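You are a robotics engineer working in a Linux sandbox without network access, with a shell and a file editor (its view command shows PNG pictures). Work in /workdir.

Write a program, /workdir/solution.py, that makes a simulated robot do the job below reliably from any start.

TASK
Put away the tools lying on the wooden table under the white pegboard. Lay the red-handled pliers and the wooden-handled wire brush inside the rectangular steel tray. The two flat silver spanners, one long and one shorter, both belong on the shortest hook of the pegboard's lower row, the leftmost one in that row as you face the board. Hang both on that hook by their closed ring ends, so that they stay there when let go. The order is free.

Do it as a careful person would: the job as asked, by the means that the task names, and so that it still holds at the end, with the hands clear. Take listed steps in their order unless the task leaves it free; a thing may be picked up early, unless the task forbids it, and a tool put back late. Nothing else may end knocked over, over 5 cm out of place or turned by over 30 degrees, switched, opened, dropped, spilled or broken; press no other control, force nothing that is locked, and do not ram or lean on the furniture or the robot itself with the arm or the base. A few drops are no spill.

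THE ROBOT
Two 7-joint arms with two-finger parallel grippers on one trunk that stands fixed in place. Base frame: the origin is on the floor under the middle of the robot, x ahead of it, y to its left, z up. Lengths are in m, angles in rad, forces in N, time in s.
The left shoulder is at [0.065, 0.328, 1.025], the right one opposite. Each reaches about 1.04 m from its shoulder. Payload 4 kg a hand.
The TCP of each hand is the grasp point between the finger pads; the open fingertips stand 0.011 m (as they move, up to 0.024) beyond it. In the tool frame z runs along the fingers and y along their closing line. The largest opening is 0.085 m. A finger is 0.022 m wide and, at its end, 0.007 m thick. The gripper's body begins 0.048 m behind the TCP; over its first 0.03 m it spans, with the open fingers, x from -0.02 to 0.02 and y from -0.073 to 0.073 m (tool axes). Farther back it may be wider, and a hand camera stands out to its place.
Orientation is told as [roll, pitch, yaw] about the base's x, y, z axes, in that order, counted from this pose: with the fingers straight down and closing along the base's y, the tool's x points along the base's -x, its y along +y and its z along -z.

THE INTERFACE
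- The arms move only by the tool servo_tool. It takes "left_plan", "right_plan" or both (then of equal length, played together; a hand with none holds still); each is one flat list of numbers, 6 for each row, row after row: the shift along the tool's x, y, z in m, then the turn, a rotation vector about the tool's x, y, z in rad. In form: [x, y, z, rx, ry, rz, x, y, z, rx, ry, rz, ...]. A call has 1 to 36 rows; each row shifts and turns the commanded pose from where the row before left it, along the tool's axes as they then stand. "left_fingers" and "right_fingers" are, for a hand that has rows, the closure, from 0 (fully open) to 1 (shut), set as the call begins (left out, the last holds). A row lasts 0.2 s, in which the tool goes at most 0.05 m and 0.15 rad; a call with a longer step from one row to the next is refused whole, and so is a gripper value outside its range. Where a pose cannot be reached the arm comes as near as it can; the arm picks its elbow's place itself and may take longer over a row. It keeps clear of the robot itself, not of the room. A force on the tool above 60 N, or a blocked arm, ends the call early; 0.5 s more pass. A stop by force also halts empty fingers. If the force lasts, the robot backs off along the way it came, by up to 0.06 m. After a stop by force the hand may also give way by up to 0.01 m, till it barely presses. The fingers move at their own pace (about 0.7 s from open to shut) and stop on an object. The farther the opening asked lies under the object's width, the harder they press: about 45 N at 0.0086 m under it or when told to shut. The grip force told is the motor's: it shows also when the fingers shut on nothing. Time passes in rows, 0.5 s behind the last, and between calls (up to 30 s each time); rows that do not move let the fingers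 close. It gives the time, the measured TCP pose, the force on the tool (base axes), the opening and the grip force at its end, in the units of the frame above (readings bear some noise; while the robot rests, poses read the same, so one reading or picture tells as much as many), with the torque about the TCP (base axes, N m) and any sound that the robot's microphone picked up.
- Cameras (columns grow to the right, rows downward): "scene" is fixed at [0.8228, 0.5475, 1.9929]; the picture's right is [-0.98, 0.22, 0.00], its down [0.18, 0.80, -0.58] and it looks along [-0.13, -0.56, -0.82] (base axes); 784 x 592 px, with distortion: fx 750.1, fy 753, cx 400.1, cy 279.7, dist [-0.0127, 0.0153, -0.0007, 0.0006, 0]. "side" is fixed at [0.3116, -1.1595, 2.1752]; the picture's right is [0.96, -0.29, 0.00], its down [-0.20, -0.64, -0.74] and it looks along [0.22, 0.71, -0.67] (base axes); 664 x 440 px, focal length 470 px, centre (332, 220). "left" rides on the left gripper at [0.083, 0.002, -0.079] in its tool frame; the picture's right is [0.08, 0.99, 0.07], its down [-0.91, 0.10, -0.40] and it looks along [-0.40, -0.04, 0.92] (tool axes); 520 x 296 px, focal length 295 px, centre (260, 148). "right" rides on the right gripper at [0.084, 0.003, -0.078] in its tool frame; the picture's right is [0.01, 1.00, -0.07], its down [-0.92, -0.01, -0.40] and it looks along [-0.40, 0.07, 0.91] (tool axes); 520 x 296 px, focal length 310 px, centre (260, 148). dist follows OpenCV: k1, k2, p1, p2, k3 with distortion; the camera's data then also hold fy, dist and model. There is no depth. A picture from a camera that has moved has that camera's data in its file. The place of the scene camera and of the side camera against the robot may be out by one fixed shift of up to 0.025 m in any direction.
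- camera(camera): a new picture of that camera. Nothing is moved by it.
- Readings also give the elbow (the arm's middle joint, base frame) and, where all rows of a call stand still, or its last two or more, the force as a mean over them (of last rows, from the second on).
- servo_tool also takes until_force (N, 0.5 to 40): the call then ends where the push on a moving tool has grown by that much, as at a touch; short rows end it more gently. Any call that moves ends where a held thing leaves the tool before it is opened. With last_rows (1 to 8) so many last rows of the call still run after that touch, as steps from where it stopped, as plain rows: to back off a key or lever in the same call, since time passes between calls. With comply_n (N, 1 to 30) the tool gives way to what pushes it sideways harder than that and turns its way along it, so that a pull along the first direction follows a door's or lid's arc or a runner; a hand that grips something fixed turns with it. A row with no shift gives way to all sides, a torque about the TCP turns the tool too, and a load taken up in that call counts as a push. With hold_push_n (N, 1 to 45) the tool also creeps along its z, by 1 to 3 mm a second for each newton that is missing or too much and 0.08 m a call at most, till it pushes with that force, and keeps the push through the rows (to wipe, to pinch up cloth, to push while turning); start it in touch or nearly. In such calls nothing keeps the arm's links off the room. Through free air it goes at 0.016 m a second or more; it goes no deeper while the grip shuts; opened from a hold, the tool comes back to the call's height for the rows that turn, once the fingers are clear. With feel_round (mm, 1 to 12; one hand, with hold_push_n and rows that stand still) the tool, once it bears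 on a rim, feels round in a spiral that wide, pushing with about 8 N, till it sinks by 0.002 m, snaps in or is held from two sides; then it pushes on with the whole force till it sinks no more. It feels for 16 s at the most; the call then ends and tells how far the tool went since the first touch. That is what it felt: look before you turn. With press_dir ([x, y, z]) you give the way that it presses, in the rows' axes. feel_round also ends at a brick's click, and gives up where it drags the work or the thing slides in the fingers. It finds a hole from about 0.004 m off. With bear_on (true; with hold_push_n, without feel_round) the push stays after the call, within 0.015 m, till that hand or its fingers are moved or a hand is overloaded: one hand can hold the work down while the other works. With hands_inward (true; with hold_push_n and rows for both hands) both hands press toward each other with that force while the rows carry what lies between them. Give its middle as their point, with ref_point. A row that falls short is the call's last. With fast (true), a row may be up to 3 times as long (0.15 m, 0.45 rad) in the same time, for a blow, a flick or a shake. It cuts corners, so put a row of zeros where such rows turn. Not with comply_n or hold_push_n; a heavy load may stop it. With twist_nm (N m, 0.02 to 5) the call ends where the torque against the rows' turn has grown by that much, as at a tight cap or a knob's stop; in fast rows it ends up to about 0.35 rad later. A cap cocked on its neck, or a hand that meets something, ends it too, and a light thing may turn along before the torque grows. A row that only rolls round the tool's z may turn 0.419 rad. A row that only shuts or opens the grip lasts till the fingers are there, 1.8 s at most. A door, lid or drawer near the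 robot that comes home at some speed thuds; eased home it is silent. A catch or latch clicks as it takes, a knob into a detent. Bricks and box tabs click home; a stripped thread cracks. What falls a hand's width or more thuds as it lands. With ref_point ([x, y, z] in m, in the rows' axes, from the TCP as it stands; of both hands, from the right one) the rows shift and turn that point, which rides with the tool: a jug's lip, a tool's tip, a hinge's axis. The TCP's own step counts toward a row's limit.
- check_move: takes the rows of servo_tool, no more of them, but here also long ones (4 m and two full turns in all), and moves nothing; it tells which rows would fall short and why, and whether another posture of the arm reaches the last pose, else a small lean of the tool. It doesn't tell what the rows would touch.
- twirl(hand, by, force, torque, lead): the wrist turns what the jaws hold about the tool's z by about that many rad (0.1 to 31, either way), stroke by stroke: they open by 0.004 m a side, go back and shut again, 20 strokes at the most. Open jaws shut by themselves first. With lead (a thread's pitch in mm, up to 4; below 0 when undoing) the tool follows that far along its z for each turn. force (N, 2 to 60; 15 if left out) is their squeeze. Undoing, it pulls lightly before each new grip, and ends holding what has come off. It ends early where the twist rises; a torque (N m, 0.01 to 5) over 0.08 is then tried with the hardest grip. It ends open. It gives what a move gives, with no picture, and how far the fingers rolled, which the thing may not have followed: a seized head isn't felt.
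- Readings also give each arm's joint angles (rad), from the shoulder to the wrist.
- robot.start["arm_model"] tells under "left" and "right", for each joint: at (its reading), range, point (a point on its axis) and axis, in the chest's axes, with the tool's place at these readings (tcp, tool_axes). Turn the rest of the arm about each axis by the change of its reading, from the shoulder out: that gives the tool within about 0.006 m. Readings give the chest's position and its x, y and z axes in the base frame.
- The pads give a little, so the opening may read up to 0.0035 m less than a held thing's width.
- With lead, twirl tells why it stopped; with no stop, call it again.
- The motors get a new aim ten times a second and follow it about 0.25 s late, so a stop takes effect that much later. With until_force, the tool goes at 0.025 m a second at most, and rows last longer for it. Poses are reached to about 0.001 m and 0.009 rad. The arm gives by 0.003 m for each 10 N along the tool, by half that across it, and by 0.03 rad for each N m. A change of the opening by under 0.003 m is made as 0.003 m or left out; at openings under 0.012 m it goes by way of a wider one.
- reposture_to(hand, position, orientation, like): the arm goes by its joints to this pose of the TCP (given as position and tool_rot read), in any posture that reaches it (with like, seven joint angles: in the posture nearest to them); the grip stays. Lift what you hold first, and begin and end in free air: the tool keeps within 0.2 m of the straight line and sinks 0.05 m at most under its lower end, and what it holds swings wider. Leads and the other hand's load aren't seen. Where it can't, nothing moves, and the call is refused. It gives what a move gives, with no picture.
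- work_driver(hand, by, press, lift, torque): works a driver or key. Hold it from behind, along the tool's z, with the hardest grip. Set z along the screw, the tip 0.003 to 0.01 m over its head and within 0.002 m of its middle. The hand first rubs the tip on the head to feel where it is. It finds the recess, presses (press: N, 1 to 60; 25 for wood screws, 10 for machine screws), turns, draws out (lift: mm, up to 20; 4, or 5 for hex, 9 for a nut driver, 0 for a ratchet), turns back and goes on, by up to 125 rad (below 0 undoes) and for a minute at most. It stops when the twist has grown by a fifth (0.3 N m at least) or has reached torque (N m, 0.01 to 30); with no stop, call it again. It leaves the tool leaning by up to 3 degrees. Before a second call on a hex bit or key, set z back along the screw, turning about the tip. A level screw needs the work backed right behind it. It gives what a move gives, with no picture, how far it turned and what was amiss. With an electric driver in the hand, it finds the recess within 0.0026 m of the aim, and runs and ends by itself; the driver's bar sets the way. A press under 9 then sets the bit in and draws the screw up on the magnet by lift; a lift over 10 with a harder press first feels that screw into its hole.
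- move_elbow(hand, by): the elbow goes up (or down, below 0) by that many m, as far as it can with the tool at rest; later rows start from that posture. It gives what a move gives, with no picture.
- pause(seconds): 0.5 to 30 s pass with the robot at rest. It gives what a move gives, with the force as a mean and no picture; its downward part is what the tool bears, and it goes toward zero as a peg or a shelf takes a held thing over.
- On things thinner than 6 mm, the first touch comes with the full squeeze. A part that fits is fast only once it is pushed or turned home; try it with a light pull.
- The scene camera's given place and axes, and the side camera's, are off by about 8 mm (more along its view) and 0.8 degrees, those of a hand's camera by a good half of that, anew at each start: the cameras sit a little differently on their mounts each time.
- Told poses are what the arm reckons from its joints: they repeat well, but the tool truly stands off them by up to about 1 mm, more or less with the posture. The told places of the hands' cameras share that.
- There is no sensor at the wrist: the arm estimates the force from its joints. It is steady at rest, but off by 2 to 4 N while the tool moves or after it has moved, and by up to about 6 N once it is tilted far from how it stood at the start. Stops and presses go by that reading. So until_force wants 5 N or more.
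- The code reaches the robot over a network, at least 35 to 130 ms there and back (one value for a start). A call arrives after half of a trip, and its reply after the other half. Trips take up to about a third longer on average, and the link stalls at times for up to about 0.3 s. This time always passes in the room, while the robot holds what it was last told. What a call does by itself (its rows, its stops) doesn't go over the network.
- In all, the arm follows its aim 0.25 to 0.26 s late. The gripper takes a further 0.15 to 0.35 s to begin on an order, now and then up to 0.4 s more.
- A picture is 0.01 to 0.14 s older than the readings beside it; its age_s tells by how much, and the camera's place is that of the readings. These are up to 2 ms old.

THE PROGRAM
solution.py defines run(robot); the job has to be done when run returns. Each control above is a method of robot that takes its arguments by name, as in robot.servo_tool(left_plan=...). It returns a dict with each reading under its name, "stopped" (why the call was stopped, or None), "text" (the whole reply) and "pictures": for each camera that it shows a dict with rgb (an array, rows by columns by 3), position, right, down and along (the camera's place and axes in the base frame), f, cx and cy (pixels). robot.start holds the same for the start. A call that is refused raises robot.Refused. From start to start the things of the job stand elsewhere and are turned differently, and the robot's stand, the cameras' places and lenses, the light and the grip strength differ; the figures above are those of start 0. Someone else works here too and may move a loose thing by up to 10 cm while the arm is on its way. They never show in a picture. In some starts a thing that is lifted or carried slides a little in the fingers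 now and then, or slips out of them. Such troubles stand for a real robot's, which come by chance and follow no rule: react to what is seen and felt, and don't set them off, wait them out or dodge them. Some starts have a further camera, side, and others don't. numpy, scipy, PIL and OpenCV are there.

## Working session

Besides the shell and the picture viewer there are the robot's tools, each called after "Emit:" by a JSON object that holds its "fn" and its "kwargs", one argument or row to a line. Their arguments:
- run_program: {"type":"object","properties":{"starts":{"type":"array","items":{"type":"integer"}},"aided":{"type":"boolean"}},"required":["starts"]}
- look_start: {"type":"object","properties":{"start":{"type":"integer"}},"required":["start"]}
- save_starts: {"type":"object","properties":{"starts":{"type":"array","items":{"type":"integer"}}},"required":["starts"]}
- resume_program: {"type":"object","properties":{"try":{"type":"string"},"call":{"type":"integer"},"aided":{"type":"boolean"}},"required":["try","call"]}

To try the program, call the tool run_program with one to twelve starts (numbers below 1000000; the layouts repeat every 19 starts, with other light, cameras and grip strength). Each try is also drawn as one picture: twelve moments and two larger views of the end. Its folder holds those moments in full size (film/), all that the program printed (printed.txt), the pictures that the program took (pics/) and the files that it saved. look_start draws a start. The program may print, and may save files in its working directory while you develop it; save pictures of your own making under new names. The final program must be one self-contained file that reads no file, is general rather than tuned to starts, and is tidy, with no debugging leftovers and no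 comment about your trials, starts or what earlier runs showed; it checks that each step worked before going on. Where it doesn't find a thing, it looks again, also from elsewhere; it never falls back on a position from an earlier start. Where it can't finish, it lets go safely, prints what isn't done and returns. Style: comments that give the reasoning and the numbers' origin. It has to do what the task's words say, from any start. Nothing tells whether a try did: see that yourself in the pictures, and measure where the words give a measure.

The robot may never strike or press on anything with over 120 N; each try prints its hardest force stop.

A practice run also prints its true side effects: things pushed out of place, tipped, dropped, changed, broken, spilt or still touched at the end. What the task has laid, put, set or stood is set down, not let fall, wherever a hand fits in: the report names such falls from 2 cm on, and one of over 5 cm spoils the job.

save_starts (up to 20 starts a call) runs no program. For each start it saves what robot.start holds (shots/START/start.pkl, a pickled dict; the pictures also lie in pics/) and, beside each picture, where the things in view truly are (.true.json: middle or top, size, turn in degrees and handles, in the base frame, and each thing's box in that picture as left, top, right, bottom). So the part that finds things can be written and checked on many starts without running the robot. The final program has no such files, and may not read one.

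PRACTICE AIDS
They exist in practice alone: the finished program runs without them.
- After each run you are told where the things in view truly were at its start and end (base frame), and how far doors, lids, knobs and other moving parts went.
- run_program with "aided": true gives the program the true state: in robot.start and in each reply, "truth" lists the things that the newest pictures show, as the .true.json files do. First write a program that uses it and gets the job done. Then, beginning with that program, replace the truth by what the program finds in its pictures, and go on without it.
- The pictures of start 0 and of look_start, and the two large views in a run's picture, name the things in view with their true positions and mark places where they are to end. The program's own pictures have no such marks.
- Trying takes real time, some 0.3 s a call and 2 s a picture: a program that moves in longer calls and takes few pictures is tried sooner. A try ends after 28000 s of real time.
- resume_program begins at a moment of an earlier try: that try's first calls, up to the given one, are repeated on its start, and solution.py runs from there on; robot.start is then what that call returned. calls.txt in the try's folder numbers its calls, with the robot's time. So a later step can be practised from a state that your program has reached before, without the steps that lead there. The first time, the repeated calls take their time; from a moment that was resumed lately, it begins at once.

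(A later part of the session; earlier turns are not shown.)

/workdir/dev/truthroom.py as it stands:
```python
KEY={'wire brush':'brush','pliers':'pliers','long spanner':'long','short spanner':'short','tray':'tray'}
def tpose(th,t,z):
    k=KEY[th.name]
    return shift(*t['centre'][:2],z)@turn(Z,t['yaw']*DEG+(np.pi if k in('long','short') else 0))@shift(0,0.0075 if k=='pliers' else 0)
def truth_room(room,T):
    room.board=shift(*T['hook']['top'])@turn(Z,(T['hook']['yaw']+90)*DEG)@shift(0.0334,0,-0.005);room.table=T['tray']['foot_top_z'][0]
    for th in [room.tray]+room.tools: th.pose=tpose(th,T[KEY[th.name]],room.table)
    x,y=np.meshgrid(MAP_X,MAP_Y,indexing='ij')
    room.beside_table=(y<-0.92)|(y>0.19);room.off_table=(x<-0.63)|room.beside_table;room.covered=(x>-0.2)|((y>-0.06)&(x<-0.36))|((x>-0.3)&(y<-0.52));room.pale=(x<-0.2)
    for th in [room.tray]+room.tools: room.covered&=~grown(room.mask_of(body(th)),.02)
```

```bash
cd /workdir/dev; cat parts/50_things.py parts/60_room.py
```

```text
# --------------------------------------------------------------------------------------
# The things. Outlines are in mm, read off close pictures that were rectified to the table;
# x runs along a thing, from its middle, and z = 0 is what it lies on. Seen from above, the
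# thing is to the right of each line.
# --------------------------------------------------------------------------------------


def both_sides(*lines):
    return [[(x, side * y, *z) for x, y, *z in line][::side] for line in lines for side in (1, -1)]


def arc(x, radius, first, last, y=0):
    angles = np.linspace(first, last, 19) * DEG
    return np.column_stack([x + radius * np.cos(angles), y + radius * np.sin(angles)])


def along_lines(lines, spacing, level=None):
    """Evenly spaced points (m) on polylines (mm), and the lines' directions there."""
    points, directions = [], []
    for line in lines:
        line = np.array([(*point, level)[:3] for point in line]) / 1000
        run = np.r_[0, np.cumsum(np.linalg.norm(np.diff(line, axis=0), axis=1))]
        stops = np.linspace(0, run[-1], int(run[-1] / spacing) + 2)
        ends = np.column_stack([np.interp(stops, run, values) for values in line.T])
        points.append((ends[1:] + ends[:-1]) / 2)
        directions.append(unit(np.diff(ends, axis=0)))
    return np.vstack(points), np.vstack(directions)


class Shape:
    """A thing as it looks from above while it lies on one of its faces."""

    def __init__(self, outline, level, top, holds=(), fingertips=0):
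        lines = [along_lines(lines, 0.0025, level) for lines in outline.values()]
        self.points, self.directions = np.hstack(lines)
        self.colours = np.repeat(list(outline), [len(points) for points, _ in lines])
        self.outward = np.cross(Z, self.directions)
        x = self.points[:, 0] / np.abs(self.points[:, 0]).max()
        parts = np.array([x < -0.7, np.abs(x) <= 0.7, x > 0.7])
        self.parts = parts / parts.sum(1, keepdims=True)  # to average over each end and the middle
        self.level, self.top = level / 1000, top / 1000  # heights of the outline, of the top
        self.holds = np.array(holds) / 1000  # x and width of places to grip, the balanced first
        self.fingertips = fingertips / 1000  # how high they stay over the table


class Thing:
    def __init__(self, name, *shapes):
        self.name, self.shapes = name, shapes
        self.shape, self.pose, self.scale = shapes[0], None, 1.0

    @property
    def outline(self):
        return self.shape.points * self.scale


def body(thing):
    """Points that fill a thing's outline where it lies, by strokes from there to its axis."""
    outline = thing.shape.points * thing.scale
    shares = np.linspace(0, 1, int(np.abs(outline[:, 1]).max() / 0.001))
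    outline = np.vstack([outline, outline + 0.0012 * thing.shape.directions])
    return place(thing.pose, np.vstack([outline * [1, share, 1] for share in shares]))


class Spanner(Thing):
    """A combination spanner, with its ring towards +x. Its jaw slants to either side,
    depending on the face it lies on, so of that only the throat is drawn."""

    def __init__(self, name, ring, head, shaft, thickness, prong):
        (x, outer, inner), (head_x, head_radius) = ring, head

        def rim(radius, first, last, z):
            return [(*point, z) for point in arc(x, radius, first, last)]

        hole = rim(inner, 0, 180, thickness)
        outline = both_sides(arc(head_x, head_radius, 130, 40), arc(head_x - 2, inner - 2, 0, 80),
                             shaft, rim(outer - 0.5, 135, 0, thickness - 1), hole)
        holds = [(at, 2 * np.interp(at, *np.transpose(shaft)) + 1) for at in (-3, -18, 12)]
        super().__init__(name, Shape({STEEL: outline}, 0.6 * thickness, thickness, holds))
        self.prong = prong
        self.sizes = np.array([x, outer, inner, thickness]) / 1000
        # The ring as the hand that holds it sees it: the upper face within its rounded rim,
        # the flanks, and the far side of the hole's lower edge.
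        flank = [(x, outer, thickness - 1.5), *rim(outer, 90, 125, 1)]
        self.ring_lines = along_lines(both_sides(rim(0.95 * outer, 0, 180, thickness), hole, flank,
                                                 rim(inner, 0, 45, 0)), 0.002)

    @property
    def ring(self):
        x, _, _, thickness = self.sizes * self.scale
        return shift(x, 0, thickness / 2)


def the_tray():
    rim = [(-149, 0), *arc(-139, 10, 180, 90, 99), *arc(139, 10, 90, 0, 99), (149, 0)]
    return Thing("tray", Shape({STEEL: both_sides(rim)}, 44, 45))


def the_brush():
    back = [(-133, 0), (-131, 7), (-122, 11.5), (-90, 12), (-20, 10), (-8, 10.5), (12, 14.5),
            (118, 14.5), (129, 11), (133, 0)]
    holds = [(25, 30), (50, 30), (-25, 20.5), (75, 30), (-50, 21.5)]
    return Thing("wire brush", Shape({ORANGE: both_sides(back, arc(-123, 4, 0, 180))}, 33, 40, holds, 14))


def the_pliers():
    handle = [(-86, 20), (-82, 26.5), (-50, 26.5), (-20, 24.5), (0, 22.5), (11, 23), (16, 18),
              (14, 8), (7, 6), (-2, 9), (-30, 12.5), (-60, 14.5), (-82, 14.5), (-86, 20)]
    head = [(16, 17.5), (34, 11), (45, 12.5), (66, 12.5), (86, 6), (86, 0)]
    return Thing("pliers", Shape({RED: both_sides(handle), STEEL: both_sides(head)}, 9, 18, [(5, 48)], 1))


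def the_spanners():
    long = [(-86, 15.5), (-70, 12.7), (-40, 11.4), (0, 11), (70, 10.4), (90, 10.8), (101, 12.5)]
    short = [(-72, 12), (-58, 10), (-33, 9), (0, 8.6), (58, 8.3), (74, 8.6), (83, 10)]
    return (Spanner("long spanner", (114.5, 18.1, 12.5), (-107, 25), long, 13.6, PRONG_Y),
            Spanner("short spanner", (94.5, 14, 9.7), (-88, 19.5), short, 11, -PRONG_Y))


# --------------------------------------------------------------------------------------
# The room: what is known of the board, the table and the things on it.
# --------------------------------------------------------------------------------------

PRONG_Y = 0.011
TRAY_FLOOR = 0.002
CELL = 0.0025
# The map of the table, in the hook's axes: generous about a table as wide as the board.
MAP_X, MAP_Y = np.arange(-0.8, 0, CELL), np.arange(-1.15, 0.35, CELL)


def distance_from(mask):
    return ndimage.distance_transform_edt(~mask) * CELL


def grown(mask, by):
    return distance_from(mask) <= by


def wider_than(mask, width):
    return grown(~grown(~mask, width / 2), width / 2)


class Room:
    def __init__(self):
        self.board = None  # on the board at the hook; x into the board, y to the left, z up
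        self.table = 0.8  # the height of its top; a usual one, until it is measured
        self.tray, self.spanners = the_tray(), the_spanners()
        self.tools = [the_brush(), the_pliers(), *self.spanners]
        self.hung = []
        # Maps: where the table isn't known to be bare, where what covers it is white,
        # and what lies off the table or beyond its two ends.
        self.covered = np.ones((len(MAP_X), len(MAP_Y)), bool)
        self.pale, self.off_table, self.beside_table = np.zeros((3, *self.covered.shape), bool)

    @property
    def ground(self):
        """The hook's axes, lowered to the table."""
        return shift(z=self.table - self.board[2, 3]) @ self.board

    def chart(self, level=0.0):
        """The map's points, so high over the table."""
        return place(self.ground, lattice(MAP_X, MAP_Y, [level])).reshape(len(MAP_X), -1, 3)

    def from_above(self, view, image, level=0.0):
        """An image of a view laid on the map, and where it shows the map."""
        layers = view.sample(np.dstack([image, view.clear]), self.chart(level))
        return layers[..., :-1], cv2.erode(layers[..., -1], np.ones((7, 7))) > 0.99

    def cells(self, points):
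        x, y, _ = np.moveaxis(within(self.board, points), -1, 0)
        return tuple(np.clip(np.rint((v - axis[0]) / CELL).astype(int), 0, len(axis) - 1)
                     for v, axis in ((x, MAP_X), (y, MAP_Y)))

    def mask_of(self, points):
        mask = np.zeros_like(self.covered)
        mask[self.cells(points)] = True
        return mask

    def lying(self, but=None):
        return [tool for tool in self.tools if tool is not but and tool.pose is not None]

    def note_clutter(self, views):
        """Map what these views show on the table besides the tools and the tray. Bare wood
        has one hue, and no sharp edges across its grain, which runs along the board."""
        (odd, pale, weight), known = np.zeros((3, *self.covered.shape)), np.zeros_like(self.covered)
        things = [self.tray, *self.lying()]
        for view in views:
            light = np.log(view.rgb.mean(2) + 12)
            layers, seen = self.from_above(view, np.dstack(
                [view.hue, view.colours[..., STEEL], light, blur(light, 1) - blur(light, 4)]))
            hue, (steel, light, detail) = layers[..., :2], np.moveaxis(layers[..., 2:], -1, 0)
            wooden = seen & (steel < 0.3)
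            if wooden.sum() < 2000:
                continue
            wood, white = np.median(hue[wooden], 0), steel * (light > np.median(light[wooden]))
            # Sheen on the wood weakens its hue by up to a third, but doesn't turn it.
            weaker, turned = hue @ wood / (wood @ wood) - 1, hue @ unit(wood[::-1] * [1, -1])
            unlike = np.max(np.abs([weaker / 0.45, turned / 0.05, np.gradient(detail, axis=1) / 0.018]), 0)
            eye, hidden = view.pose[:3, 3], []
            for thing in things:
                hidden += [eye + (body(thing) - eye) / (1 - share * thing.shape.top / (eye[2] - self.table))
                           for share in (0, 0.5, 1)]
            hidden = grown(self.mask_of(np.vstack(hidden)), 0.012)
            known, seen = known | (seen & hidden), seen & ~hidden
            odd, pale, weight = odd + seen * np.minimum(unlike, 1.7), pale + seen * white, weight + seen
        found = ~grown(~grown(wider_than(odd > weight, 0.005), 0.015), 0.015)
        self.covered = np.where(weight > 0, wider_than(found, 0.015), self.covered & ~known)
        self.pale = np.where(weight > 0, pale > 0.5 * weight, self.pale)

    def note_table_edges(self):
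        """The table is the rectangle about the largest bare patch, less what overhangs it."""
        patches, _ = ndimage.label(wider_than(~self.covered, 0.04))
        bare = patches == np.bincount(patches[patches > 0]).argmax()
        bare &= ~grown(self.mask_of(body(self.tray)), 0.03)
        rows, columns = (np.flatnonzero(count > 0.15 * count.max()) for count in (bare.sum(1), bare.sum(0)))
        self.beside_table[:], self.off_table[:] = True, True
        self.beside_table[:, columns[0]:columns[-1]] = False
        self.off_table[rows[0]:, columns[0]:columns[-1]] = False

    def obstacles(self, but):
        """For each obstacle, the map of the distance from it, and its height. Heights of
        clutter go by its looks: wide and white is paper, anything else that is wide a cup or sieve, and
        the rest stones or a scoop. Furniture may stand next to the table's ends."""
        clutter = self.covered & ~grown(self.off_table | self.mask_of(body(but)), 0.015)
        clutter &= ~grown(wider_than(clutter & self.pale, 0.08), 0.04)
        found = [(self.mask_of(body(tool)), tool.shape.top) for tool in self.lying(but)]
        found += [(self.mask_of(place(self.tray.pose, self.tray.outline)), self.tray.shape.top),
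                  (clutter, 0.035), (clutter & grown(wider_than(clutter, 0.08), 0.04), 0.12),
                  (~grown(~self.beside_table, 0.04), 1.0)]
        return [(distance_from(mask), top) for mask, top in found if mask.any()]

    def bare_distance(self, but=None):
        taken = self.mask_of(np.vstack([body(thing) for thing in [self.tray, *self.lying(but)]]))
        return distance_from(self.covered | self.off_table | taken)

    def lies_in_tray(self, tool):
        if tool.pose is None:
            return False
        points = within(self.tray.pose, place(tool.pose, tool.outline))
        return (np.abs(points) < np.abs(self.tray.outline).max(0))[:, :2].all()
```

```bash
cd /workdir/dev; cat parts/65_find.py parts/67_hook.py
```

```text
# --------------------------------------------------------------------------------------
# Finding things on the table: a search over the whole map, then a fit in the pictures.
# --------------------------------------------------------------------------------------

SOFT, SHARP = (3, 1.5, 0.6, 0.6), (1.5, 0.6, 0.6, 0.6)  # pixels of blur in the rounds of a fit
ASIDE = 0.003  # how far from an outline its two sides' colours are read; half a ring's wall
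# A thing matches itself with a likeness of 0.45 to 0.9, and anything else with up to 0.38.
LIKELY, SURE = 0.38, 0.6
IN_SIGHT = 0.6


def climb(score, start, steps, rounds=SOFT):
    """The numbers near start for which score(numbers, softness) is highest, and that score.
    Each round halves the steps and looks at sharper edges."""
    best, moves = np.array(start, float), lattice(*[(0, -step, step) if step else [0] for step in steps])
    for halving, softness in enumerate(rounds):
        for _ in range(6):
            tries = best + moves / 2**halving
            scores = score(tries.T, softness)
            best = tries[scores.argmax()]
            if scores.argmax() == 0:
                break
    return best, scores.max()


class Match:
    """The best fit of a shape near a pose. Its likeness runs from 0 to about 1; `seen` is
    the share in sight of whichever of its parts is hidden most."""

    def __init__(self, views, shape, pose, scale):
        sights = np.array([view.sample(view.clear, place(pose, shape.points * scale))
                           for view in views])
        weights = sights / np.maximum(sights.sum(0), 1)
        self.shape = shape
        self.views = [(view, weight) for view, weight in zip(views, weights) if weight.any()]
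        self.shares = shape.parts @ weights.sum(0) + 1e-6
        self.seen = self.shares.min()

        def score(numbers, softness):
            x, y, angle, size = numbers
            fit = self.fit(pose @ shift(x, y) @ turn(Z, angle), size, softness)
            return fit - 25 * (size - scale) ** 2

        # The size shows only when both ends do.
        (x, y, angle, self.scale), _ = climb(score, [0, 0, 0, scale],
                                             [0.002, 0.002, 0.02, 0.016 * (self.seen > 0.6)])
        self.pose = pose @ shift(x, y) @ turn(Z, angle)
        self.likeness, = self.fit(self.pose[None], self.scale, 1.5)

    def fit(self, poses, scales, softness):
        """Each point of the outline is to have the thing's colour on its inner side, and an
        edge or the end of that colour; shadows have only edges. Two straight edges fit the
        middle of any tool, so the ends have to fit by themselves."""
        shape = self.shape
        scaled = shape.points * np.reshape(scales, (-1, 1, 1))
        points, *sides = (place(poses, scaled + side * ASIDE * shape.outward) for side in (0, -1, 1))
        directions = shape.directions @ np.swapaxes(poses[:, :3, :3], 1, 2)
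        own = np.s_[:, np.arange(len(shape.colours)), shape.colours]
        fit = np.zeros(points.shape[:2])
        for view, weight in self.views:
            edge = view.on_edges(points, directions, softness)
            inner, outer = (view.sample(view.colours, side)[own] for side in sides)
            fit += weight * (edge * (0.25 + 0.45 * inner) + 0.5 * (inner - outer))
        parts = np.maximum(fit @ shape.parts.T / self.shares, 0.01)
        return np.exp(np.log(parts) @ self.shares / self.shares.sum())


def candidates(room, views, shape, scale, count=5):
    """The poses on the table where the shape's edges and colours fit best."""
    used = [0, 1, *np.unique(shape.colours) + 2]
    total, weight = 0, 0
    for view in views:
        layers, seen = room.from_above(view, np.dstack([view.rgb, view.colours]), shape.level)
        layers = np.dstack([edge_field(layers[..., :3]), layers[..., 3:]])
        total, weight = total + layers[..., used] * seen[..., None], weight + seen
    box, = ndimage.find_objects(np.int8(weight > 0))
    half = int(np.linalg.norm(shape.points, axis=1).max() * scale / CELL) + 4
    chart = np.float32(total / np.maximum(weight, 1)[..., None])[box]
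    chart = np.pad(blur(chart, 1), [(half, half), (half, half), (0, 0)])
    shares = shape.parts.sum(0)[:, None]
    own = np.eye(5)[shape.colours + 2]
    found = []
    for turned in turn(Z, np.arange(0, 360, 4) * DEG):
        stamp = np.zeros((2 * half + 1, 2 * half + 1, len(used)), np.float32)
        edges = doubled(place(turned, shape.directions)[:, 1::-1]) @ np.eye(2, 5)  # rows run along x
        for side, values in ((0, edges), (-1, 1.1 * own), (1, -0.9 * own)):
            points = place(turned, shape.points * scale + side * ASIDE * shape.outward)
            rows, columns, _ = np.rint(points / CELL).astype(int).T + half
            np.add.at(stamp, (rows, columns), values[:, used] * shares)
        scores = cv2.matchTemplate(chart, stamp, cv2.TM_CCORR)
        for _ in range(3):
            row, column = np.unravel_index(scores.argmax(), scores.shape)
            found.append((scores[row, column],
                          room.ground @ shift(MAP_X[box[0]][row], MAP_Y[box[1]][column]) @ turned))
            cv2.circle(scores, (int(column), int(row)), 16, 0, -1)
    poses = []
    for _, pose in sorted(found, key=lambda entry: -entry[0]):
        if len(poses) < count and all(apart(pose, other) > 0.03 for other in poses):
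            poses.append(pose)
    return poses


def locate(room, views):
    """Update the things that these views should show; one that isn't there loses its pose.
    The best matches go first and claim their place, so that no thing is taken for another."""
    taken, matches = np.zeros_like(room.covered), []
    for thing in (room.tray, *(tool for tool in room.tools if tool not in room.hung)):
        old = None if thing.pose is None else Match(views, thing.shape, thing.pose, thing.scale)
        if old and old.seen < IN_SIGHT:
            if thing is not room.tray:
                taken |= room.mask_of(body(thing))
            continue
        thing.pose, found = None, [old] if old else []
        if not old or old.likeness < SURE:
            found += [Match(views, shape, pose, thing.scale) for shape in thing.shapes
                      for pose in candidates(room, views, shape, thing.scale)]
        matches += [(match, thing) for match in found
                    if match.seen >= IN_SIGHT and match.likeness > LIKELY]
    for match, thing in sorted(matches, key=lambda entry: -entry[0].likeness):
        ground = room.mask_of(body(match)) & (thing is not room.tray)
        if thing.pose is None and (ground & taken).sum() <= 0.4 * ground.sum():
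            thing.shape, thing.pose, thing.scale = match.shape, match.pose, match.scale
            thing.likeness = match.likeness  # DEV
            taken |= ground


def table_height(room, views):
    """The height at which the views agree best on the grain of the wood."""
    grains = []
    for view in views:
        wood = view.clear * (view.colours < [0.4, 0.99, 0.2]).all(2)
        light = np.log(view.rgb.mean(2) + 12)
        grains.append((blur(light, 1.2) - blur(light, 4)).clip(-0.02, 0.02)
                      * cv2.erode(wood, np.ones((15, 15))))
    points = room.chart()[::2, ::3]

    def agreement(rise):
        seen = np.array([view.sample(grain, points + rise * Z) for view, grain in zip(views, grains)])
        return (seen.sum(0) ** 2).sum() / (seen**2).sum()

    rough = max(np.arange(-0.15, 0.1, 0.003), key=agreement)
    return room.table + max(rough + np.arange(-0.003, 0.003, 0.0005), key=agreement)


# --------------------------------------------------------------------------------------
# The hook: a plate with two short prongs whose tips turn up. In mm, in its own axes, as
# triangulated from close pictures.
# --------------------------------------------------------------------------------------

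PLATE = along_lines(both_sides([(-2, 0, -4), (-2, 18, -4), (-2, 18, 23.6), (-2, 0, 23.6)]), 0.003)
PRONGS = along_lines(both_sides([(-6, 11, 0), (-49.4, 11, 2.5), (-58, 11, 20.5)]), 0.002)
WIRE_RADIUS = 0.0021


def hook_likeness(views, poses, softness):
    fits = []
    for view in views:
        (plate, along_plate), (wire, along_wire) = (
            (place(poses, points), directions @ poses[0, :3, :3].T)
            for points, directions in (PLATE, PRONGS))
        aside = WIRE_RADIUS * unit(np.cross(wire - view.pose[:3, 3], along_wire))
        fits.append([view.on_edges(points, directions, softness).mean(1) for points, directions in
                     ((plate, along_plate), (wire + aside, along_wire), (wire - aside, along_wire))])
    return np.mean(fits, (0, 1))


def fit_hook(views, board, sideways, upwards):
    """The best places for the hook among these offsets on the board, each with its likeness."""
    poses = board @ shift(0, *lattice(sideways, upwards).T)
    scores = np.concatenate([hook_likeness(views, some, 1.5)
                             for some in np.array_split(poses, len(sideways))])
    found = []
    while len(found) < 3 and scores.max() > 0:
        pose = poses[scores.argmax()]
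        scores[np.linalg.norm(poses[:, :3, 3] - pose[:3, 3], axis=1) < 0.05] = 0
        best, likeness = climb(lambda xyz, softness: hook_likeness(views, pose @ shift(*xyz), softness),
                               np.zeros(3), [0.002] * 3, SHARP)
        found.append((likeness, pose @ shift(*best)))
    return found


def ring_in_hand(view, spanner, held):
    """Where a spanner is in the tool's axes, near where it was, and how well its ring fits.
    Between the pads it can slide and pivot; sideways it seems to stand off by what is left of
    the camera's error, and so does the hook."""
    ring = held @ spanner.ring
    points, directions = spanner.ring_lines
    points = within(spanner.ring, points * spanner.scale)
    sight = -within(view.tool @ ring, view.pose[:3, 3])
    lever = -within(ring, [-PAD, 0, FINGERTIP])[0]

    def moved(farther, across, aside, tilt):
        # Only its size tells its distance, so that is searched apart from its place in the picture.
        way = sight + np.multiply.outer(across, unit(np.cross(sight, Y))) + np.multiply.outer(aside, Y)
        x, y, z = way.T * (1 + farther) - np.reshape(sight, (3,) + (1,) * np.ndim(farther))
        return ring @ shift(x, y, z) @ turn(Y, tilt - np.arctan2(z, x + lever))

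    def score(numbers, softness):
        poses = view.tool @ moved(*numbers)
        placed = place(poses, points)
        fit = view.on_edges(placed, directions @ np.swapaxes(poses[:, :3, :3], 1, 2), softness)
        return fit.mean(1) / view.sample(view.clear, placed).mean(1).clip(0.7) - 20 * numbers[3] ** 2

    tries = lattice(np.arange(-0.2, 0.21, 0.025), np.arange(-36, 37) / 1000,
                    np.arange(-4.8, 5, 1.2) / 1000, [0])
    best, likeness = climb(score, tries[score(tries.T, 1.5).argmax()], [0.012, 5e-4, 5e-4, 0.02], SHARP)
    return moved(*best) @ np.linalg.inv(spanner.ring), likeness


def hanging_likeness(view, board, spanner):
    """How well the picture shows the spanner hanging from its prong. Each of its two flanks
    has to fit, as one of them may be the other spanner's."""
    inner, left = spanner.sizes[2], spanner.outline[:, 1] > 0

    def score(numbers, softness):
        x, y, z, swing, swivel = numbers
        poses = (board @ shift(x, spanner.prong + y, z + WIRE_RADIUS - inner) @ turn(X, swing)
                 @ turn(Z, swivel) @ turn(Y, -np.pi / 2) @ np.linalg.inv(spanner.ring))
        fit = view.on_edges(place(poses, spanner.outline),
                            spanner.shape.directions @ np.swapaxes(poses[:, :3, :3], 1, 2), softness)
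        return np.minimum(fit[:, left].mean(1), fit[:, ~left].mean(1))

    tries = lattice(np.arange(-0.05, -0.005, 0.01), np.arange(-0.004, 0.005, 0.001), [-0.002, 0.003],
                    np.arange(-5, 5.1, 0.7) * DEG, [0])
    return climb(score, tries[score(tries.T, 1.5).argmax()], [0.003, 0, 0.001, 0.006, 0.2], SHARP)[1]
```

```bash
cd /workdir/dev; cat parts/70_plan.py; cat e9.py; cat expbase.py mk.sh mke.sh
```

```text
# --------------------------------------------------------------------------------------
# Planning. A grip is the tool's pose in the thing's axes; it has to suit both the place
# where the thing lies and the place where it is to go.
# --------------------------------------------------------------------------------------

# The way of a ring's middle onto a prong: x and z in the hook's axes, and how far the ring
# leans towards the board. It first lies nearly square to the upturned tip, then rounds the
# bend and comes upright.
THREADING = np.array([(-0.095, 0.06, 50), (-0.0675, 0.0345, 50), (-0.058, 0.0205, 50),
                      (-0.0534, 0.011, 48), (-0.0484, 0.004, 34), (-0.042, 0.002, 20)])


def fingertip(opening):
    """How far the fingers stand beyond the TCP: they swing on links 57 mm long."""
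    return FINGERTIP - 0.057 + np.sqrt(0.057**2 - (opening / 2 - 0.0063) ** 2)


class Grip:
    """Fingers closed across a thing at x, the hand leaning along it, the camera towards +x
    or (flipped) towards -x. With a positive lean the camera is on top."""

    def __init__(self, thing, x, width, lean, flipped, cost, hangs=False):
        self.width, self.opening = width * thing.scale, width * thing.scale + 0.018
        self.cost, self.hangs = cost, hangs
        # The pad's part that touches is under where its middle line is 15 mm over its tip.
        ahead = (0.015 - PAD * abs(np.sin(lean))) / np.cos(lean) - fingertip(self.width)
        self.pose = (shift(x * thing.scale, 0, thing.shape.fingertips + 0.015)
                     @ turn(Z, np.pi * flipped) @ turn(Y, -lean) @ turn(X, np.pi) @ shift(z=ahead))
        half = self.opening / 2
        tip, root = (half + 0.007, fingertip(self.opening)), (half + 0.03, -0.028)
        finger = np.linspace([(-PAD, *tip), (PAD, *tip)], [(-0.018, *root), (0.018, *root)], 8)
        corners = np.vstack([  # of the finger's back, the knuckles, the plug box and the camera
            *finger,
            lattice([-0.02, 0.02], [0, 0.025, 0.05, 0.07], [-0.048, -0.08]),
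            lattice([-0.063], [0, 0.02], [-0.075, -0.095, -0.115]),
            lattice([0.07, 0.11], [0, 0.045], [-0.075, -0.11])])
        self.corners = place(self.pose, np.vstack([corners, corners * [1, -1, 1]]))


def carrying_grips(thing):
    holds = thing.shape.holds
    return [Grip(thing, x, width, lean * DEG, flipped, (lean / 35) ** 2 + 20 * abs(x - holds[0, 0]))
            for x, width in holds for lean in (-22, 0, 18, 33, 45) for flipped in (0, 1)]


def hanging_grips(spanner, arm):
    """Grips that point the fingers at the ring, so that the hand is about level at the hook
    and its camera sees the ring. Only the fingers' corners reach the flat shaft, and they
    bear about 0.09 N m: so the grip stays within 25 mm of the point of balance."""
    grips = []
    for x, lean in lattice([0, 0.006, 0.012, 0.017], [42, 46, 50]):
        x *= (0.014 / spanner.shape.top) ** 2  # the lighter one may be held farther out
        grip = Grip(spanner, x, spanner.shape.holds[2, 1], lean * DEG, 0, 0, hangs=True)
        rim = place(spanner.ring, [[spanner.sizes[1], 0, spanner.shape.top / 2]])[0]
        _, down, depth = within(grip.pose @ arm.mount @ arm.mount_error, rim)
        hidden = max(0, -down - depth * arm.half_view + 0.012)  # with room for it to slip
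        grip.cost = 150 * hidden + 30 * x * (spanner.shape.top / 0.014) ** 2 + (lean - 42) / 40
        grips.append(grip)
    return grips


def above(poses):
    """Paths from over the clutter down to these poses."""
    return np.stack([shift(z=ABOVE_CLUTTER) @ poses, poses], -3)


def tightness(gap):
    """The cost of a gap: nothing from 2 cm on, and steeply more under 6 mm, which is what
    seeing and moving may be off by together."""
    return 3 * np.clip(1 - gap / 0.02, 0, 1) ** 2 + 40 * np.clip(1 - gap / 0.006, 0, 1) ** 2


class Planner:
    """Finds the next move of one thing: to its goal, or else to a better place on the table."""

    def __init__(self, room, thing):
        self.room, self.thing = room, thing
        self.obstacles = room.obstacles(but=thing)

    def gap(self, poses, points):
        points = place(poses, points)
        cells, height = self.room.cells(points), points[..., 2] - self.room.table
        return np.min([np.maximum(distance[cells], height - top).min(-1)
                       for distance, top in self.obstacles], 0)

    def cost_at(self, arm, grip, poses):
        """What it costs to take or leave the thing at each of these poses."""
        return (grip.cost + arm.kin.effort(above(poses @ grip.pose))
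                + tightness(self.gap(poses, grip.corners)))

    @cached_property
    def in_tray(self):
        """Poses in the tray, and their costs. The first tool keeps to one long side, which
        leaves the other side to the second."""
        tray, outline = self.room.tray, self.thing.outline[::3]
        x, y, angle = lattice(np.arange(-48, 49, 12) / 1000, np.arange(-72, 73, 12) / 1000,
                              np.arange(0, 360, 7.5) * DEG).T
        local = shift(x, y, TRAY_FLOOR) @ turn(Z, angle)
        inside = (np.abs(tray.outline).max(0) - np.abs(place(local, outline)))[..., :2].min((1, 2))
        keep = inside > 0.011  # the walls slope in by 5 mm
        poses, y = tray.pose @ local[keep], y[keep]
        gap = np.minimum(inside[keep] - 0.005, self.gap(poses, outline))
        costs = tightness(gap)
        if not any(self.room.lies_in_tray(other) for other in self.room.tools
                   if other is not self.thing):
            costs += 250 * np.clip(0.042 - np.abs(y), 0, None)
        poses, costs = poses[gap > 0.004], costs[gap > 0.004]
        # Setting a tool down on one edge gains 9 cm of reach; from 16 degrees it settles flat.
        half = self.thing.shape.holds[0, 1] / 2
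        rise = shift(z=max(0.28 * half, 0.28 * (half + 0.017) - self.thing.shape.fingertips))
        return (np.vstack([poses, *(poses @ rise @ turn(X, side * 16 * DEG) for side in (1, -1))]),
                np.r_[costs, costs + 2.5, costs + 2.5])

    @cached_property
    def on_table(self):
        """Poses on bare parts of the table, and their costs."""
        x, y, angle = lattice(np.arange(-0.6, -0.15, 0.04), np.arange(-0.9, 0.2, 0.04),
                              np.arange(0, 360, 20) * DEG).T
        poses = self.room.ground @ shift(x, y) @ turn(Z, angle)
        gap = self.room.bare_distance(self.thing)[
            self.room.cells(place(poses, self.thing.outline[::4]))].min(-1)
        best = np.argsort(-gap)[:300]
        best = best[gap[best] > 0.012]
        return poses[best], tightness(gap[best] / 2)

    def onto_hook(self, ring):
        """The tool's poses that hang a ring, given in the tool's axes. Two rings don't fit
        side by side, so the long spanner goes deep onto the left prong and the short one
        stays at the front of the right prong."""
        outer, inner = self.thing.sizes[1:3]
        deep = self.thing is self.room.spanners[0]
        # Halfway between touching its own prong with the hole and the other with the rim.
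        y = (1 if deep else -1) * max(PRONG_Y, (outer + inner) / 2 - 0.0007)
        x, z, lean = np.vstack([THREADING, (-0.02 if deep else -0.04, 0.001, 6)]).T
        return (self.room.board @ shift(x, y, z) @ turn(Y, (lean - 90) * DEG)
                @ np.linalg.inv(ring))

    def to_goal(self, arm, grip):
        """The cost of bringing the thing to its goal in this grip, and its pose in the tray."""
        if grip.hangs:
            path = self.onto_hook(np.linalg.inv(grip.pose) @ self.thing.ring)
            return arm.kin.effort(np.array([[arm.in_free_air(path[0]), *path]]))[0], None
        poses, costs = self.in_tray
        if not len(poses):
            raise Trouble(f"there is no room for the {self.thing.name} in the tray")
        # Postures are dear to compute, so only for the roomiest of the poses in reach.
        rough = costs + tightness(self.gap(poses, grip.corners))
        rough += 1000 * (arm.kin.spare_reach(above(poses @ grip.pose)).min(-1) < 0.007)
        few = np.argsort(rough)[:80]
        total = costs[few] + self.cost_at(arm, grip, poses[few]) - grip.cost
        return total.min(), poses[few[total.argmin()]]

    def next_move(self, arms):
        """The arm, the grip and the thing's next pose (None for the hook)."""
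        thing, here = self.thing, self.thing.pose[None]
        last = [(arm, grip, *self.to_goal(arm, grip)) for arm in arms for grip in
                (hanging_grips(thing, arm) if isinstance(thing, Spanner) else carrying_grips(thing))]
        last = [move for move in last if np.isfinite(move[2])]
        moves = [(cost + self.cost_at(arm, grip, here)[0], arm, grip, goal)
                 for arm, grip, cost, goal in last]
        detour = 6 + min((move[2] + move[1].cost for move in last), default=np.inf)
        if min((move[0] for move in moves), default=0) > detour and len(self.on_table[0]):
            stops, costs = self.on_table
            onward = 6 + costs + np.min([cost + self.cost_at(arm, grip, stops)
                                         for arm, grip, cost, _ in last], 0)
            for arm in arms:
                for grip in carrying_grips(thing):
                    taking = self.cost_at(arm, grip, here)[0]
                    if np.isfinite(taking):
                        total = taking + self.cost_at(arm, grip, stops) - grip.cost + onward
                        moves.append((total.min(), arm, grip, stops[total.argmin()]))
        best = min(moves, key=lambda move: move[0], default=[np.inf])
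        if not np.isfinite(best[0]):
            raise Trouble(f"no grip brings the {thing.name} to its place")
        self.cost = best[0]  # DEV
        return best[1:]


AHEAD=np.array([0,-0.5,0,2.1,0,-0.35,0.])
class Job:
    def __init__(s,robot):
        s.robot=robot;s.room=Room();s.arms=[Arm(robot,h,s.room) for h in ('left','right')];s.busy=None;s.T=truth(robot.start['truth'])
    def use(s,arm):
        if s.busy not in (None,arm):
            s.busy.move(s.busy.in_free_air(s.busy.aim))
            if not s.busy.swing(PARKED): print('NOPARK',s.busy.read('joint angles'))
        s.busy=arm;return arm
    def pic(s,a,tag):
        time.sleep(0.2);c=pic(a,tag);s.T.update(c['truth']);c['all']=dict(s.T);return c
    def best(s,a,C,pref,tag):
        s.use(a);P=C@np.linalg.inv(a.mount);c=pref+a.kin.effort(np.stack([a.in_free_air(P),P],1))
        if not np.isfinite(c.min()): print('no view',tag);return
        if not a.travel(P[c.argmin()]): print('missed',tag,a.side,a.want.round(1),(a.read('joint angles')-a.want).round(1),a.reply['stopped'])
        s.pic(a,tag)
    def near(s,p): return min(s.arms,key=lambda a:np.linalg.norm(a.kin.shoulder-p))
    def down(s,p,dist,tag,a=None,az=None):
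        u,e=lattice(np.arange(-180,180,30)*DEG,np.array([-85,-75,-65,-55])*DEG).T;az=heading(s.room.board) if az is None else az
        s.best(a or s.near(p),gaze(p,dist,az+u,e)@turn(X,-6*DEG),2*np.sin(u)**2+4*(e+85*DEG)**2,tag)
    def survey(s):
        l,r=s.arms;room=s.room
        for a in (r,l): s.use(a);a.reposture(a.kin.forward(UNFOLDED)[0],UNFOLDED)
        for az in (0.45,-0.15,-0.75): l.swing(AHEAD+[az,0,0,0,0,0,0]);s.pic(l,'ahead')
        s.T.update(pic(l,'fixed','scene')['truth']);LOG.pop()
        T=s.T;H=room.board=shift(*T['hook']['top'])@turn(Z,(T['hook']['yaw']+90)*DEG)@shift(0.0334,0,-0.005);yaw=heading(H)
        hang=s.near(H[:3,3])
        for a in s.arms:
            sh=within(H,a.kin.shoulder);aim=place(H,[[0,-0.13 if a is hang else np.clip(sh[1],-0.55,-0.15),0]])[0]
            d=(aim-a.kin.shoulder)*[1,1,0];az=np.arctan2(d[1],d[0]);az=yaw+0.8*(az-yaw);D=max(0.4,np.linalg.norm(d)-0.8)
            for daz,el,roll in ((-0.25,0.15,-0.8),(-0.2,-0.3,0),(0.25,-0.3,0.8),(0.2,0.15,0)):
                ds=D+np.arange(0,0.4,0.03);s.best(a,gaze(aim,ds,az+daz,el,roll),ds*10,'board')
            if a is hang:
                for daz,el,roll in ((0.45,-0.15,0),(0,-0.5,0.4),(-0.45,-0.15,0),(0,0.3,-0.3)):
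                    ds,u,w=lattice(0.2+np.arange(0,0.2,0.02),[-.3,-.15,0,.15,.3],[-.4,0,.4]).T;s.best(a,gaze(place(H,[[-0.03,0,0]])[0],ds,yaw+daz+u,el,roll)@turn(Y,w),ds*30+8*abs(u)+abs(w),'hook')
            for x,y in ((-0.35,-0.05),(-0.5,-0.25),(-0.33,-0.4),(-0.5,-0.55),(-0.45,-0.78)):
                p=place(room.ground,[[x,y,0]])[0]
                if s.near(p) is a: s.down(p,0.48,'table')
        LOG[0]['T']=dict(T);truth_room(room,T);print('survey',a.reply['t'])
    def find(s,th):
        t=s.T[KEY[th.name]];old=th.pose;th.pose=tpose(th,t,s.room.table);d=np.linalg.norm((old-th.pose)[:2,3])
        if d>0.008: print('   MOVED',th.name,round(d,3))
        return d<0.008
    def step(s,th):
        room=s.room;k=KEY[th.name];out=[]
        s.down(th.pose[:3,3],0.32,k,az=heading(th.pose)+np.pi/2);s.find(th)
        p=Planner(room,th);a,g,goal=p.next_move(s.arms);s.use(a);G=th.pose@g.pose
        out.append('%s %s %.0f'%(k,a.side[0],np.arcsin(g.pose[2,0])/DEG))
        def rep(tag):
            t=truth(a.reply['truth']).get(k);F=a.pose@held
            if t:
                d=within(F,np.array(t['centre']))-c0;e=t['tilt']-np.arccos(min(1,F[2,2]))/DEG
                out.append('%s x%.0f z%.0f a%.0f'%(tag,d[0]*1e3,d[2]*1e3,e) if np.abs(d).max()>0.002 or abs(e)>2.2 else '')
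            if a.read('width')<0.005: out.append('LOST@%.0f %s'%(a.reply['t'],(a.reply['stopped'] or '')[-40:]));raise Trouble('lost')
        try:
            if not a.travel(shift(z=0.1)@G,G): raise Trouble('no travel %s %s'%(a.want.round(1),a.read('joint angles').round(1)))
            s.pic(a,k+' hover')
            if not s.find(th): return
            G=th.pose@g.pose;a.move(shift(z=0.045)@G,opening=g.opening);a.move(shift(z=0.008)@G,until_force=12)
            if th.shape.fingertips==0: a.move(shift(z=-0.01)@G,speed=0.0075,until_force=6)
            else: a.move(G,until_force=8)
            a.move(opening=0,rest=5);c=s.pic(a,k+' closed');th.pose=tpose(th,s.T[k],room.table);held=np.linalg.inv(a.pose)@th.pose;c0=within(th.pose,np.array(s.T[k]['centre']))
            out.append('w%.1f F%.0f'%(a.read('width')*1e3,a.read('finger_force')));a.load=place(held,th.outline[::10])
            a.move(shift(z=0.02)@a.aim,speed=0.03);a.move(a.in_free_air(a.aim));rep('up')
            if goal is not None:
                E=goal@np.linalg.inv(held);ok=a.travel(shift(z=0.13)@E,E);rep('over')
                if not ok: raise Trouble('no travel2 %s %s'%(a.want.round(1),a.read('joint angles').round(1)))
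                s.pic(a,k+' over');s.find(room.tray);a.move(shift(z=0.05)@E);a.move(shift(z=-0.003)@E,until_force=8);out.append('dz%.0f'%((a.pose-E)[2,3]*1e3))
                a.move(opening=g.opening,rest=3);a.load=a.load[:0];a.move(shift(z=0.06)@a.aim,speed=0.08);th.pose=goal;a.move(a.in_free_air(a.aim),opening=WIDEST)
                if room.lies_in_tray(th):
                    s.down(room.tray.pose[:3,3],0.42,'tray',a,heading(room.tray.pose)+np.pi/2);s.find(th);out.append('tilt%d'%s.T[k]['tilt']);return True
                return
            def measure(tag):
                t=s.pic(a,k+' '+tag)['truth'][k];F=a.pose@held
                F=F@turn(Y,np.arcsin(F[2,0])-t['tilt']*DEG);F[:3,3]=t['centre'];LOG[-1]['held']=held
                return p.onto_hook(np.linalg.inv(a.pose)@F@shift(th.sizes[0]))
            ok=a.travel(*p.onto_hook(held@th.ring));rep('pre')
            if not ok: raise Trouble('no travel3 %s %s'%(a.want.round(1),a.read('joint angles').round(1)))
            a.move(measure('pre')[1],speed=0.04);W=measure('entry');ok=a.move(*W[1:],speed=0.025,until_force=10);rep('on%d'%ok);measure('on')
            ok=a.move(shift(z=-0.018)@a.aim,speed=0.0075,until_force=6);rep('bear%d dz%.0f'%(not ok,(a.pose-W[-1])[2,3]*1e3))
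            a.move(opening=0.036,rest=5);a.load=a.load[:0];a.move(a.aim@shift(z=-0.07),speed=0.05);s.pic(a,k+' back');a.move(opening=WIDEST,rest=1)
            u=np.array([-.4,.4]);s.best(a,gaze(place(room.board,[[-0.03,0,-0.11]])[0],0.38,heading(room.board)+u,-0.1),0*u,'hung')
            out.append(str((within(room.board,np.array(s.T[k]['centre']))*1e3).round()));th.pose=None;return True
        except Trouble as e:
            out.append(str(e));a.load=a.load[:0];a.move(opening=WIDEST,rest=1);s.down(th.pose[:3,3],0.5,'lost');s.T.update(pic(a,'fixed','scene')['truth']);LOG.pop();s.find(th)
            if abs(s.T[k]['centre'][2]-room.table)>0.025: th.pose=None;return True
        finally: print(' | '.join(filter(None,out)))
def run(robot):
    j=Job(robot)
    try:
        j.survey();j.down(j.room.tray.pose[:3,3],0.42,'tray',az=heading(j.room.tray.pose)+np.pi/2)
        for th in j.room.tools:
            for n in range(5):
                if j.step(th): break
    finally: pickle.dump(LOG,open('log.pkl','wb'))
import pickle,time
def truth(l):
    o={}
    for t in l or []:
        n=t['name']
        if n=='spanner': n='long' if t['size'][0]>0.24 else 'short'
        if 'hook' in n: n='hook'
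        o[{'sample tray':'tray','wire brush':'brush'}.get(n,n)]=t
    return o
LOG=[]
def pic(s,tag='',cam=None):
    cam=cam or s.side;r=s.robot.camera(camera=cam);c=dict(r['pictures'][cam]);c['tag']=tag;c['cam']=cam;c['tool']=s.pose;c['width']=float(s.read('width'))
    c['truth']=truth(r.get('truth'));LOG.append(c);return c
class Room0: board=None;table=None
cat parts/*.py > lib.py
cat parts/*.py > lib.py
cat $(ls parts/*.py | grep -v 90_) expbase.py truthroom.py $1 > ../solution.py
```

```bash
cd /workdir/dev; cat dv.py; cat truthroom.py; cat t19.py; cat t8.py; cat t14.py; cat t4.py
```

```text
from lib import *
import pickle,glob,sys
np.set_printoptions(precision=2,suppress=True,linewidth=200)
def logs(pat):
    for f in sorted(glob.glob(f'/workdir/runs/{pat}/log.pkl'),key=lambda f:int(f.split('start')[1].split('/')[0])): yield f.split('/')[-2],pickle.load(open(f,'rb'))
class FA:
    white=np.zeros(2);wood=np.array([.2,.2]);mount_error=np.eye(4)
    def read(s,n): return s.width
def V(c,E=np.eye(4),a=None):
    a=a or FA();a.mount_error=E;a.pose=c['tool'];a.width=c['width'];return View(c,a)
def HK(T): return shift(*T['hook']['top'])@turn(Z,(T['hook']['yaw']+90)*DEG)
def montage(ims,n,name='a.png'):
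    ims=[np.uint8(np.clip(i if i.ndim==3 else np.dstack([i]*3),0,255)) for i in ims]
    h=max(i.shape[0] for i in ims);w=max(i.shape[1] for i in ims)
    ims=[np.pad(i,((0,h-i.shape[0]),(0,w-i.shape[1]),(0,0))) for i in ims]
    while len(ims)%n: ims.append(ims[0]*0)
    cv2.imwrite('/workdir/dev/'+name,np.vstack([np.hstack(ims[k:k+n]) for k in range(0,len(ims),n)])[...,::-1])
def calib(n,L):
    import os
    f=f'/workdir/runs/{n}/cal.pkl'
    if not os.path.exists(f):
        H=HK(L[0]['T']);o={}
        for h in ('left','right'):
            k=[i for i,c in enumerate(L) if c['cam']==h and c['tag'] in('board','hook')];vs=[V(L[i]) for i in k]
            try: E,P,S=adjust(vs,H@shift(0.033,-0.3))
            except Exception as e: print(n,h,e);E,P,S=np.eye(4),None,None
            o[h]=(E,P,S,{i:v.pose for i,v in zip(k,vs)})
        pickle.dump(o,open(f,'wb'))
    o=pickle.load(open(f,'rb'));vs=[];A={h:FA() for h in o}
    for i,c in enumerate(L):
        if c['cam'] not in o: continue
        v=V(c,o[c['cam']][0],A[c['cam']]);v.pose=o[c['cam']][3].get(i,v.pose);v.tag=c['tag'];v.cam=c['cam'];v.truth=c['truth'];v.c=c;vs.append(v)
    room=Room();truth_room(room,L[0]['T'])
    for h,a in A.items():
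        def med(vs,P):
            w=np.vstack([v.sample(hues(v.rgb),P)[v.sample(v.clear,P)>0.99] for v in vs]);return np.median(w,0)
        a.white=med([v for v in vs if v.cam==h and v.tag=='board'],place(room.board,lattice([0],np.arange(-.6,.05,.02),np.arange(-.15,.15,.02))))
        tv=[v for v in vs if v.cam==h and v.tag=='table']
        if tv: a.wood=med(tv,place(room.ground,lattice(np.arange(-.45,-.15,.02),np.arange(-.5,-.1,.02),[0])))-a.white
    return o,vs
def TP(t,z): return shift(*t['centre'][:2],z)@turn(Z,t['yaw']*DEG)
exec(open('/workdir/dev/truthroom.py').read())
def draw(v,*sets,k=1):
    im=cv2.resize(np.uint8(v.rgb),None,fx=k,fy=k,interpolation=cv2.INTER_CUBIC)
    for P,col in zip(sets,[(0,255,0),(255,0,255),(0,255,255),(255,255,0),(255,0,0),(0,0,255)]*3):
        for x,y in np.rint((v.project(P)+.5)*k-.5).astype(int):
            if 0<=y<im.shape[0] and 0<=x<im.shape[1]: im[y,x]=col
    return im

def refine(*a):
    m=Match(*a);return m.likeness,m.seen,m.pose,m.scale
def roommap(room):
    O=room.obstacles(room.tray);im=np.zeros(room.covered.shape+(3,));im[room.covered]=70;im[room.off_table]=(0,0,90)
    for d,top in O: im[d==0]={0.035:(255,160,0),0.12:(255,0,0),1.0:(120,0,120)}.get(top,(0,255,0))
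    return im[::-1,::-1]
KEY={'wire brush':'brush','pliers':'pliers','long spanner':'long','short spanner':'short','tray':'tray'}
def tpose(th,t,z):
    k=KEY[th.name]
    return shift(*t['centre'][:2],z)@turn(Z,t['yaw']*DEG+(np.pi if k in('long','short') else 0))@shift(0,0.0075 if k=='pliers' else 0)
def truth_room(room,T):
    room.board=shift(*T['hook']['top'])@turn(Z,(T['hook']['yaw']+90)*DEG)@shift(0.0334,0,-0.005);room.table=T['tray']['foot_top_z'][0]
    for th in [room.tray]+room.tools: th.pose=tpose(th,T[KEY[th.name]],room.table)
    x,y=np.meshgrid(MAP_X,MAP_Y,indexing='ij')
    room.beside_table=(y<-0.92)|(y>0.19);room.off_table=(x<-0.63)|room.beside_table;room.covered=(x>-0.2)|((y>-0.06)&(x<-0.36))|((x>-0.3)&(y<-0.52));room.pale=(x<-0.2)
    for th in [room.tray]+room.tools: room.covered&=~grown(room.mask_of(body(th)),.02)
from dv import *
from util import load
d,_=load(3);kin=Kinematics(d['arm_model']['left'],d['chest position'])
def sim(q,path,W=np.ones(7),damp=1e-4):
    q=np.array(q);a=kin.forward(q)[0]
    for b in path:
        w=step_between(a,b);n=int(max(np.linalg.norm(w[:3])/.005,np.linalg.norm(w[3:])/.02))+1
        for k in range(1,n+1):
            g=a@nudge(w*k/n)
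            for it in range(3):
                F=kin.forward(np.vstack([q,q+1e-5*np.eye(7)]))[0];J=np.array([step_between(F[0],f) for f in F[1:]]).T/1e-5*W
                q=q+W*(J.T@np.linalg.solve(J@J.T+damp*np.eye(6),step_between(F[0],g)))
        a=b
    return q
for n,L in logs('020_*41'):
    o,vs=calib(n,L);room=Room();truth_room(room,L[0]['T']);th=room.spanners[0]
    v=[v for v in vs if v.tag=='long entry'][0];h,_=ring_in_hand(v,th,v.c['held']);W=Planner(room,th).onto_hook(h@th.ring)
    q0=[0.147, 0.403, 0.086, 1.169, -1.611, -0.14, 1.592]
    for damp in(1e-6,1e-4,1e-3,1e-2):
        q=sim(q0,W[1:],damp=damp);print(q)
    print(sim([0.15, 1.742, 2.904, 0.759, -3.081, -0.084, 0.257],[pose_of([0.8261, 0.3129, 1.2654],Rotation.from_euler('xyz',[-3.108, 0.915, 0.117]).as_matrix()@FINGERS_DOWN)]))
from dv import *
ims=[]
for n,L in [*logs('020_*'),*logs('014_*')]:
    o,vs=calib(n,L);tr=Room();truth_room(tr,L[0]['T']);tv=[v for v in vs if v.tag=='table'];t=time.time()
    room=Room();room.board=tr.board;room.table=tr.table;locate(room,tv);t1=time.time();room.note_clutter(tv);room.note_table_edges()
    print(n,[(round(a.likeness,2).item(),round(np.linalg.norm((a.pose-b.pose)[:3,3])*1e3)) for a,b in zip([room.tray]+room.tools,[tr.tray]+tr.tools)],round(t1-t,1),round(time.time()-t1,1))
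    ims.append(roommap(room))
montage(ims[:9],3)
from dv import *
ims=[]
for n,L in [*logs('020_*'),*logs('014_*')]:
    o,vs=calib(n,L);room=Room();truth_room(room,L[0]['T']);hv=[v for v in vs if v.tag=='hook'];P=o[hv[0].cam][1]
    B=P@shift(0,*within(P,room.board[:3,3])[1:]);t=time.time()
    out=[n,[int(guess_board(v)[0]) for v in vs if v.tag=='ahead']]
    for v in [v for v in vs if v.tag=='board' and v.cam==hv[0].cam][:3]:
        F=fit_hook([v],B,np.arange(-.12,.1,.003),np.arange(-.25,.25,.003))
        out.append(' '.join('%.2f%s'%(s,'*' if apart(p,B)<.012 else '') for s,p in F)+' |')
    (s,H),*r=fit_hook(hv,B@shift(0,.004,.005),np.arange(-.03,.031,.002),np.arange(-.03,.031,.002))
    print(*out,'%.2f'%s,step_between(room.board,H)[:3]*1e3,'x%.1f'%(within(P,H[:3,3])[0]*1e3),round(time.time()-t,1))
    for v in hv:
        x,y=np.int32(v.project(place(H,[[-.025,0,.008]]))[0]*3);ims.append(draw(v,place(H,PLATE[0]),place(H,PRONGS[0]),k=3)[max(0,y-110):y+110,max(0,x-150):x+150])
montage(ims[:16],4)
from dv import *
from util import load
exec(open('truthroom.py').read())
class R: pass
for i in range(19):
    r=R();r.start,T=load(i);T2=load(i+19)[1]
    for k in T2:
        if k not in T: T[k]=T2[k]
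    room=Room();truth_room(room,T);arms=[Arm(r,h,room) for h in ('left','right')];out=[];t=time.time()
    for th in room.tools:
        o=th.name[:2]
        for k in range(3):
            p=Planner(room,th)
            try: a,g,goal=p.next_move(arms)
            except Trouble as e: o+=' FAIL';th.pose=None;break
            o+=' %s%.0f(%.1f)'%(a.side[0].upper(),np.arcsin(g.pose[2,0])/DEG,p.cost);th.pose=goal
            if goal is None or room.lies_in_tray(th): break
        out.append(o)
    print(i,' | '.join(out),'%.0fs'%(time.time()-t))
```

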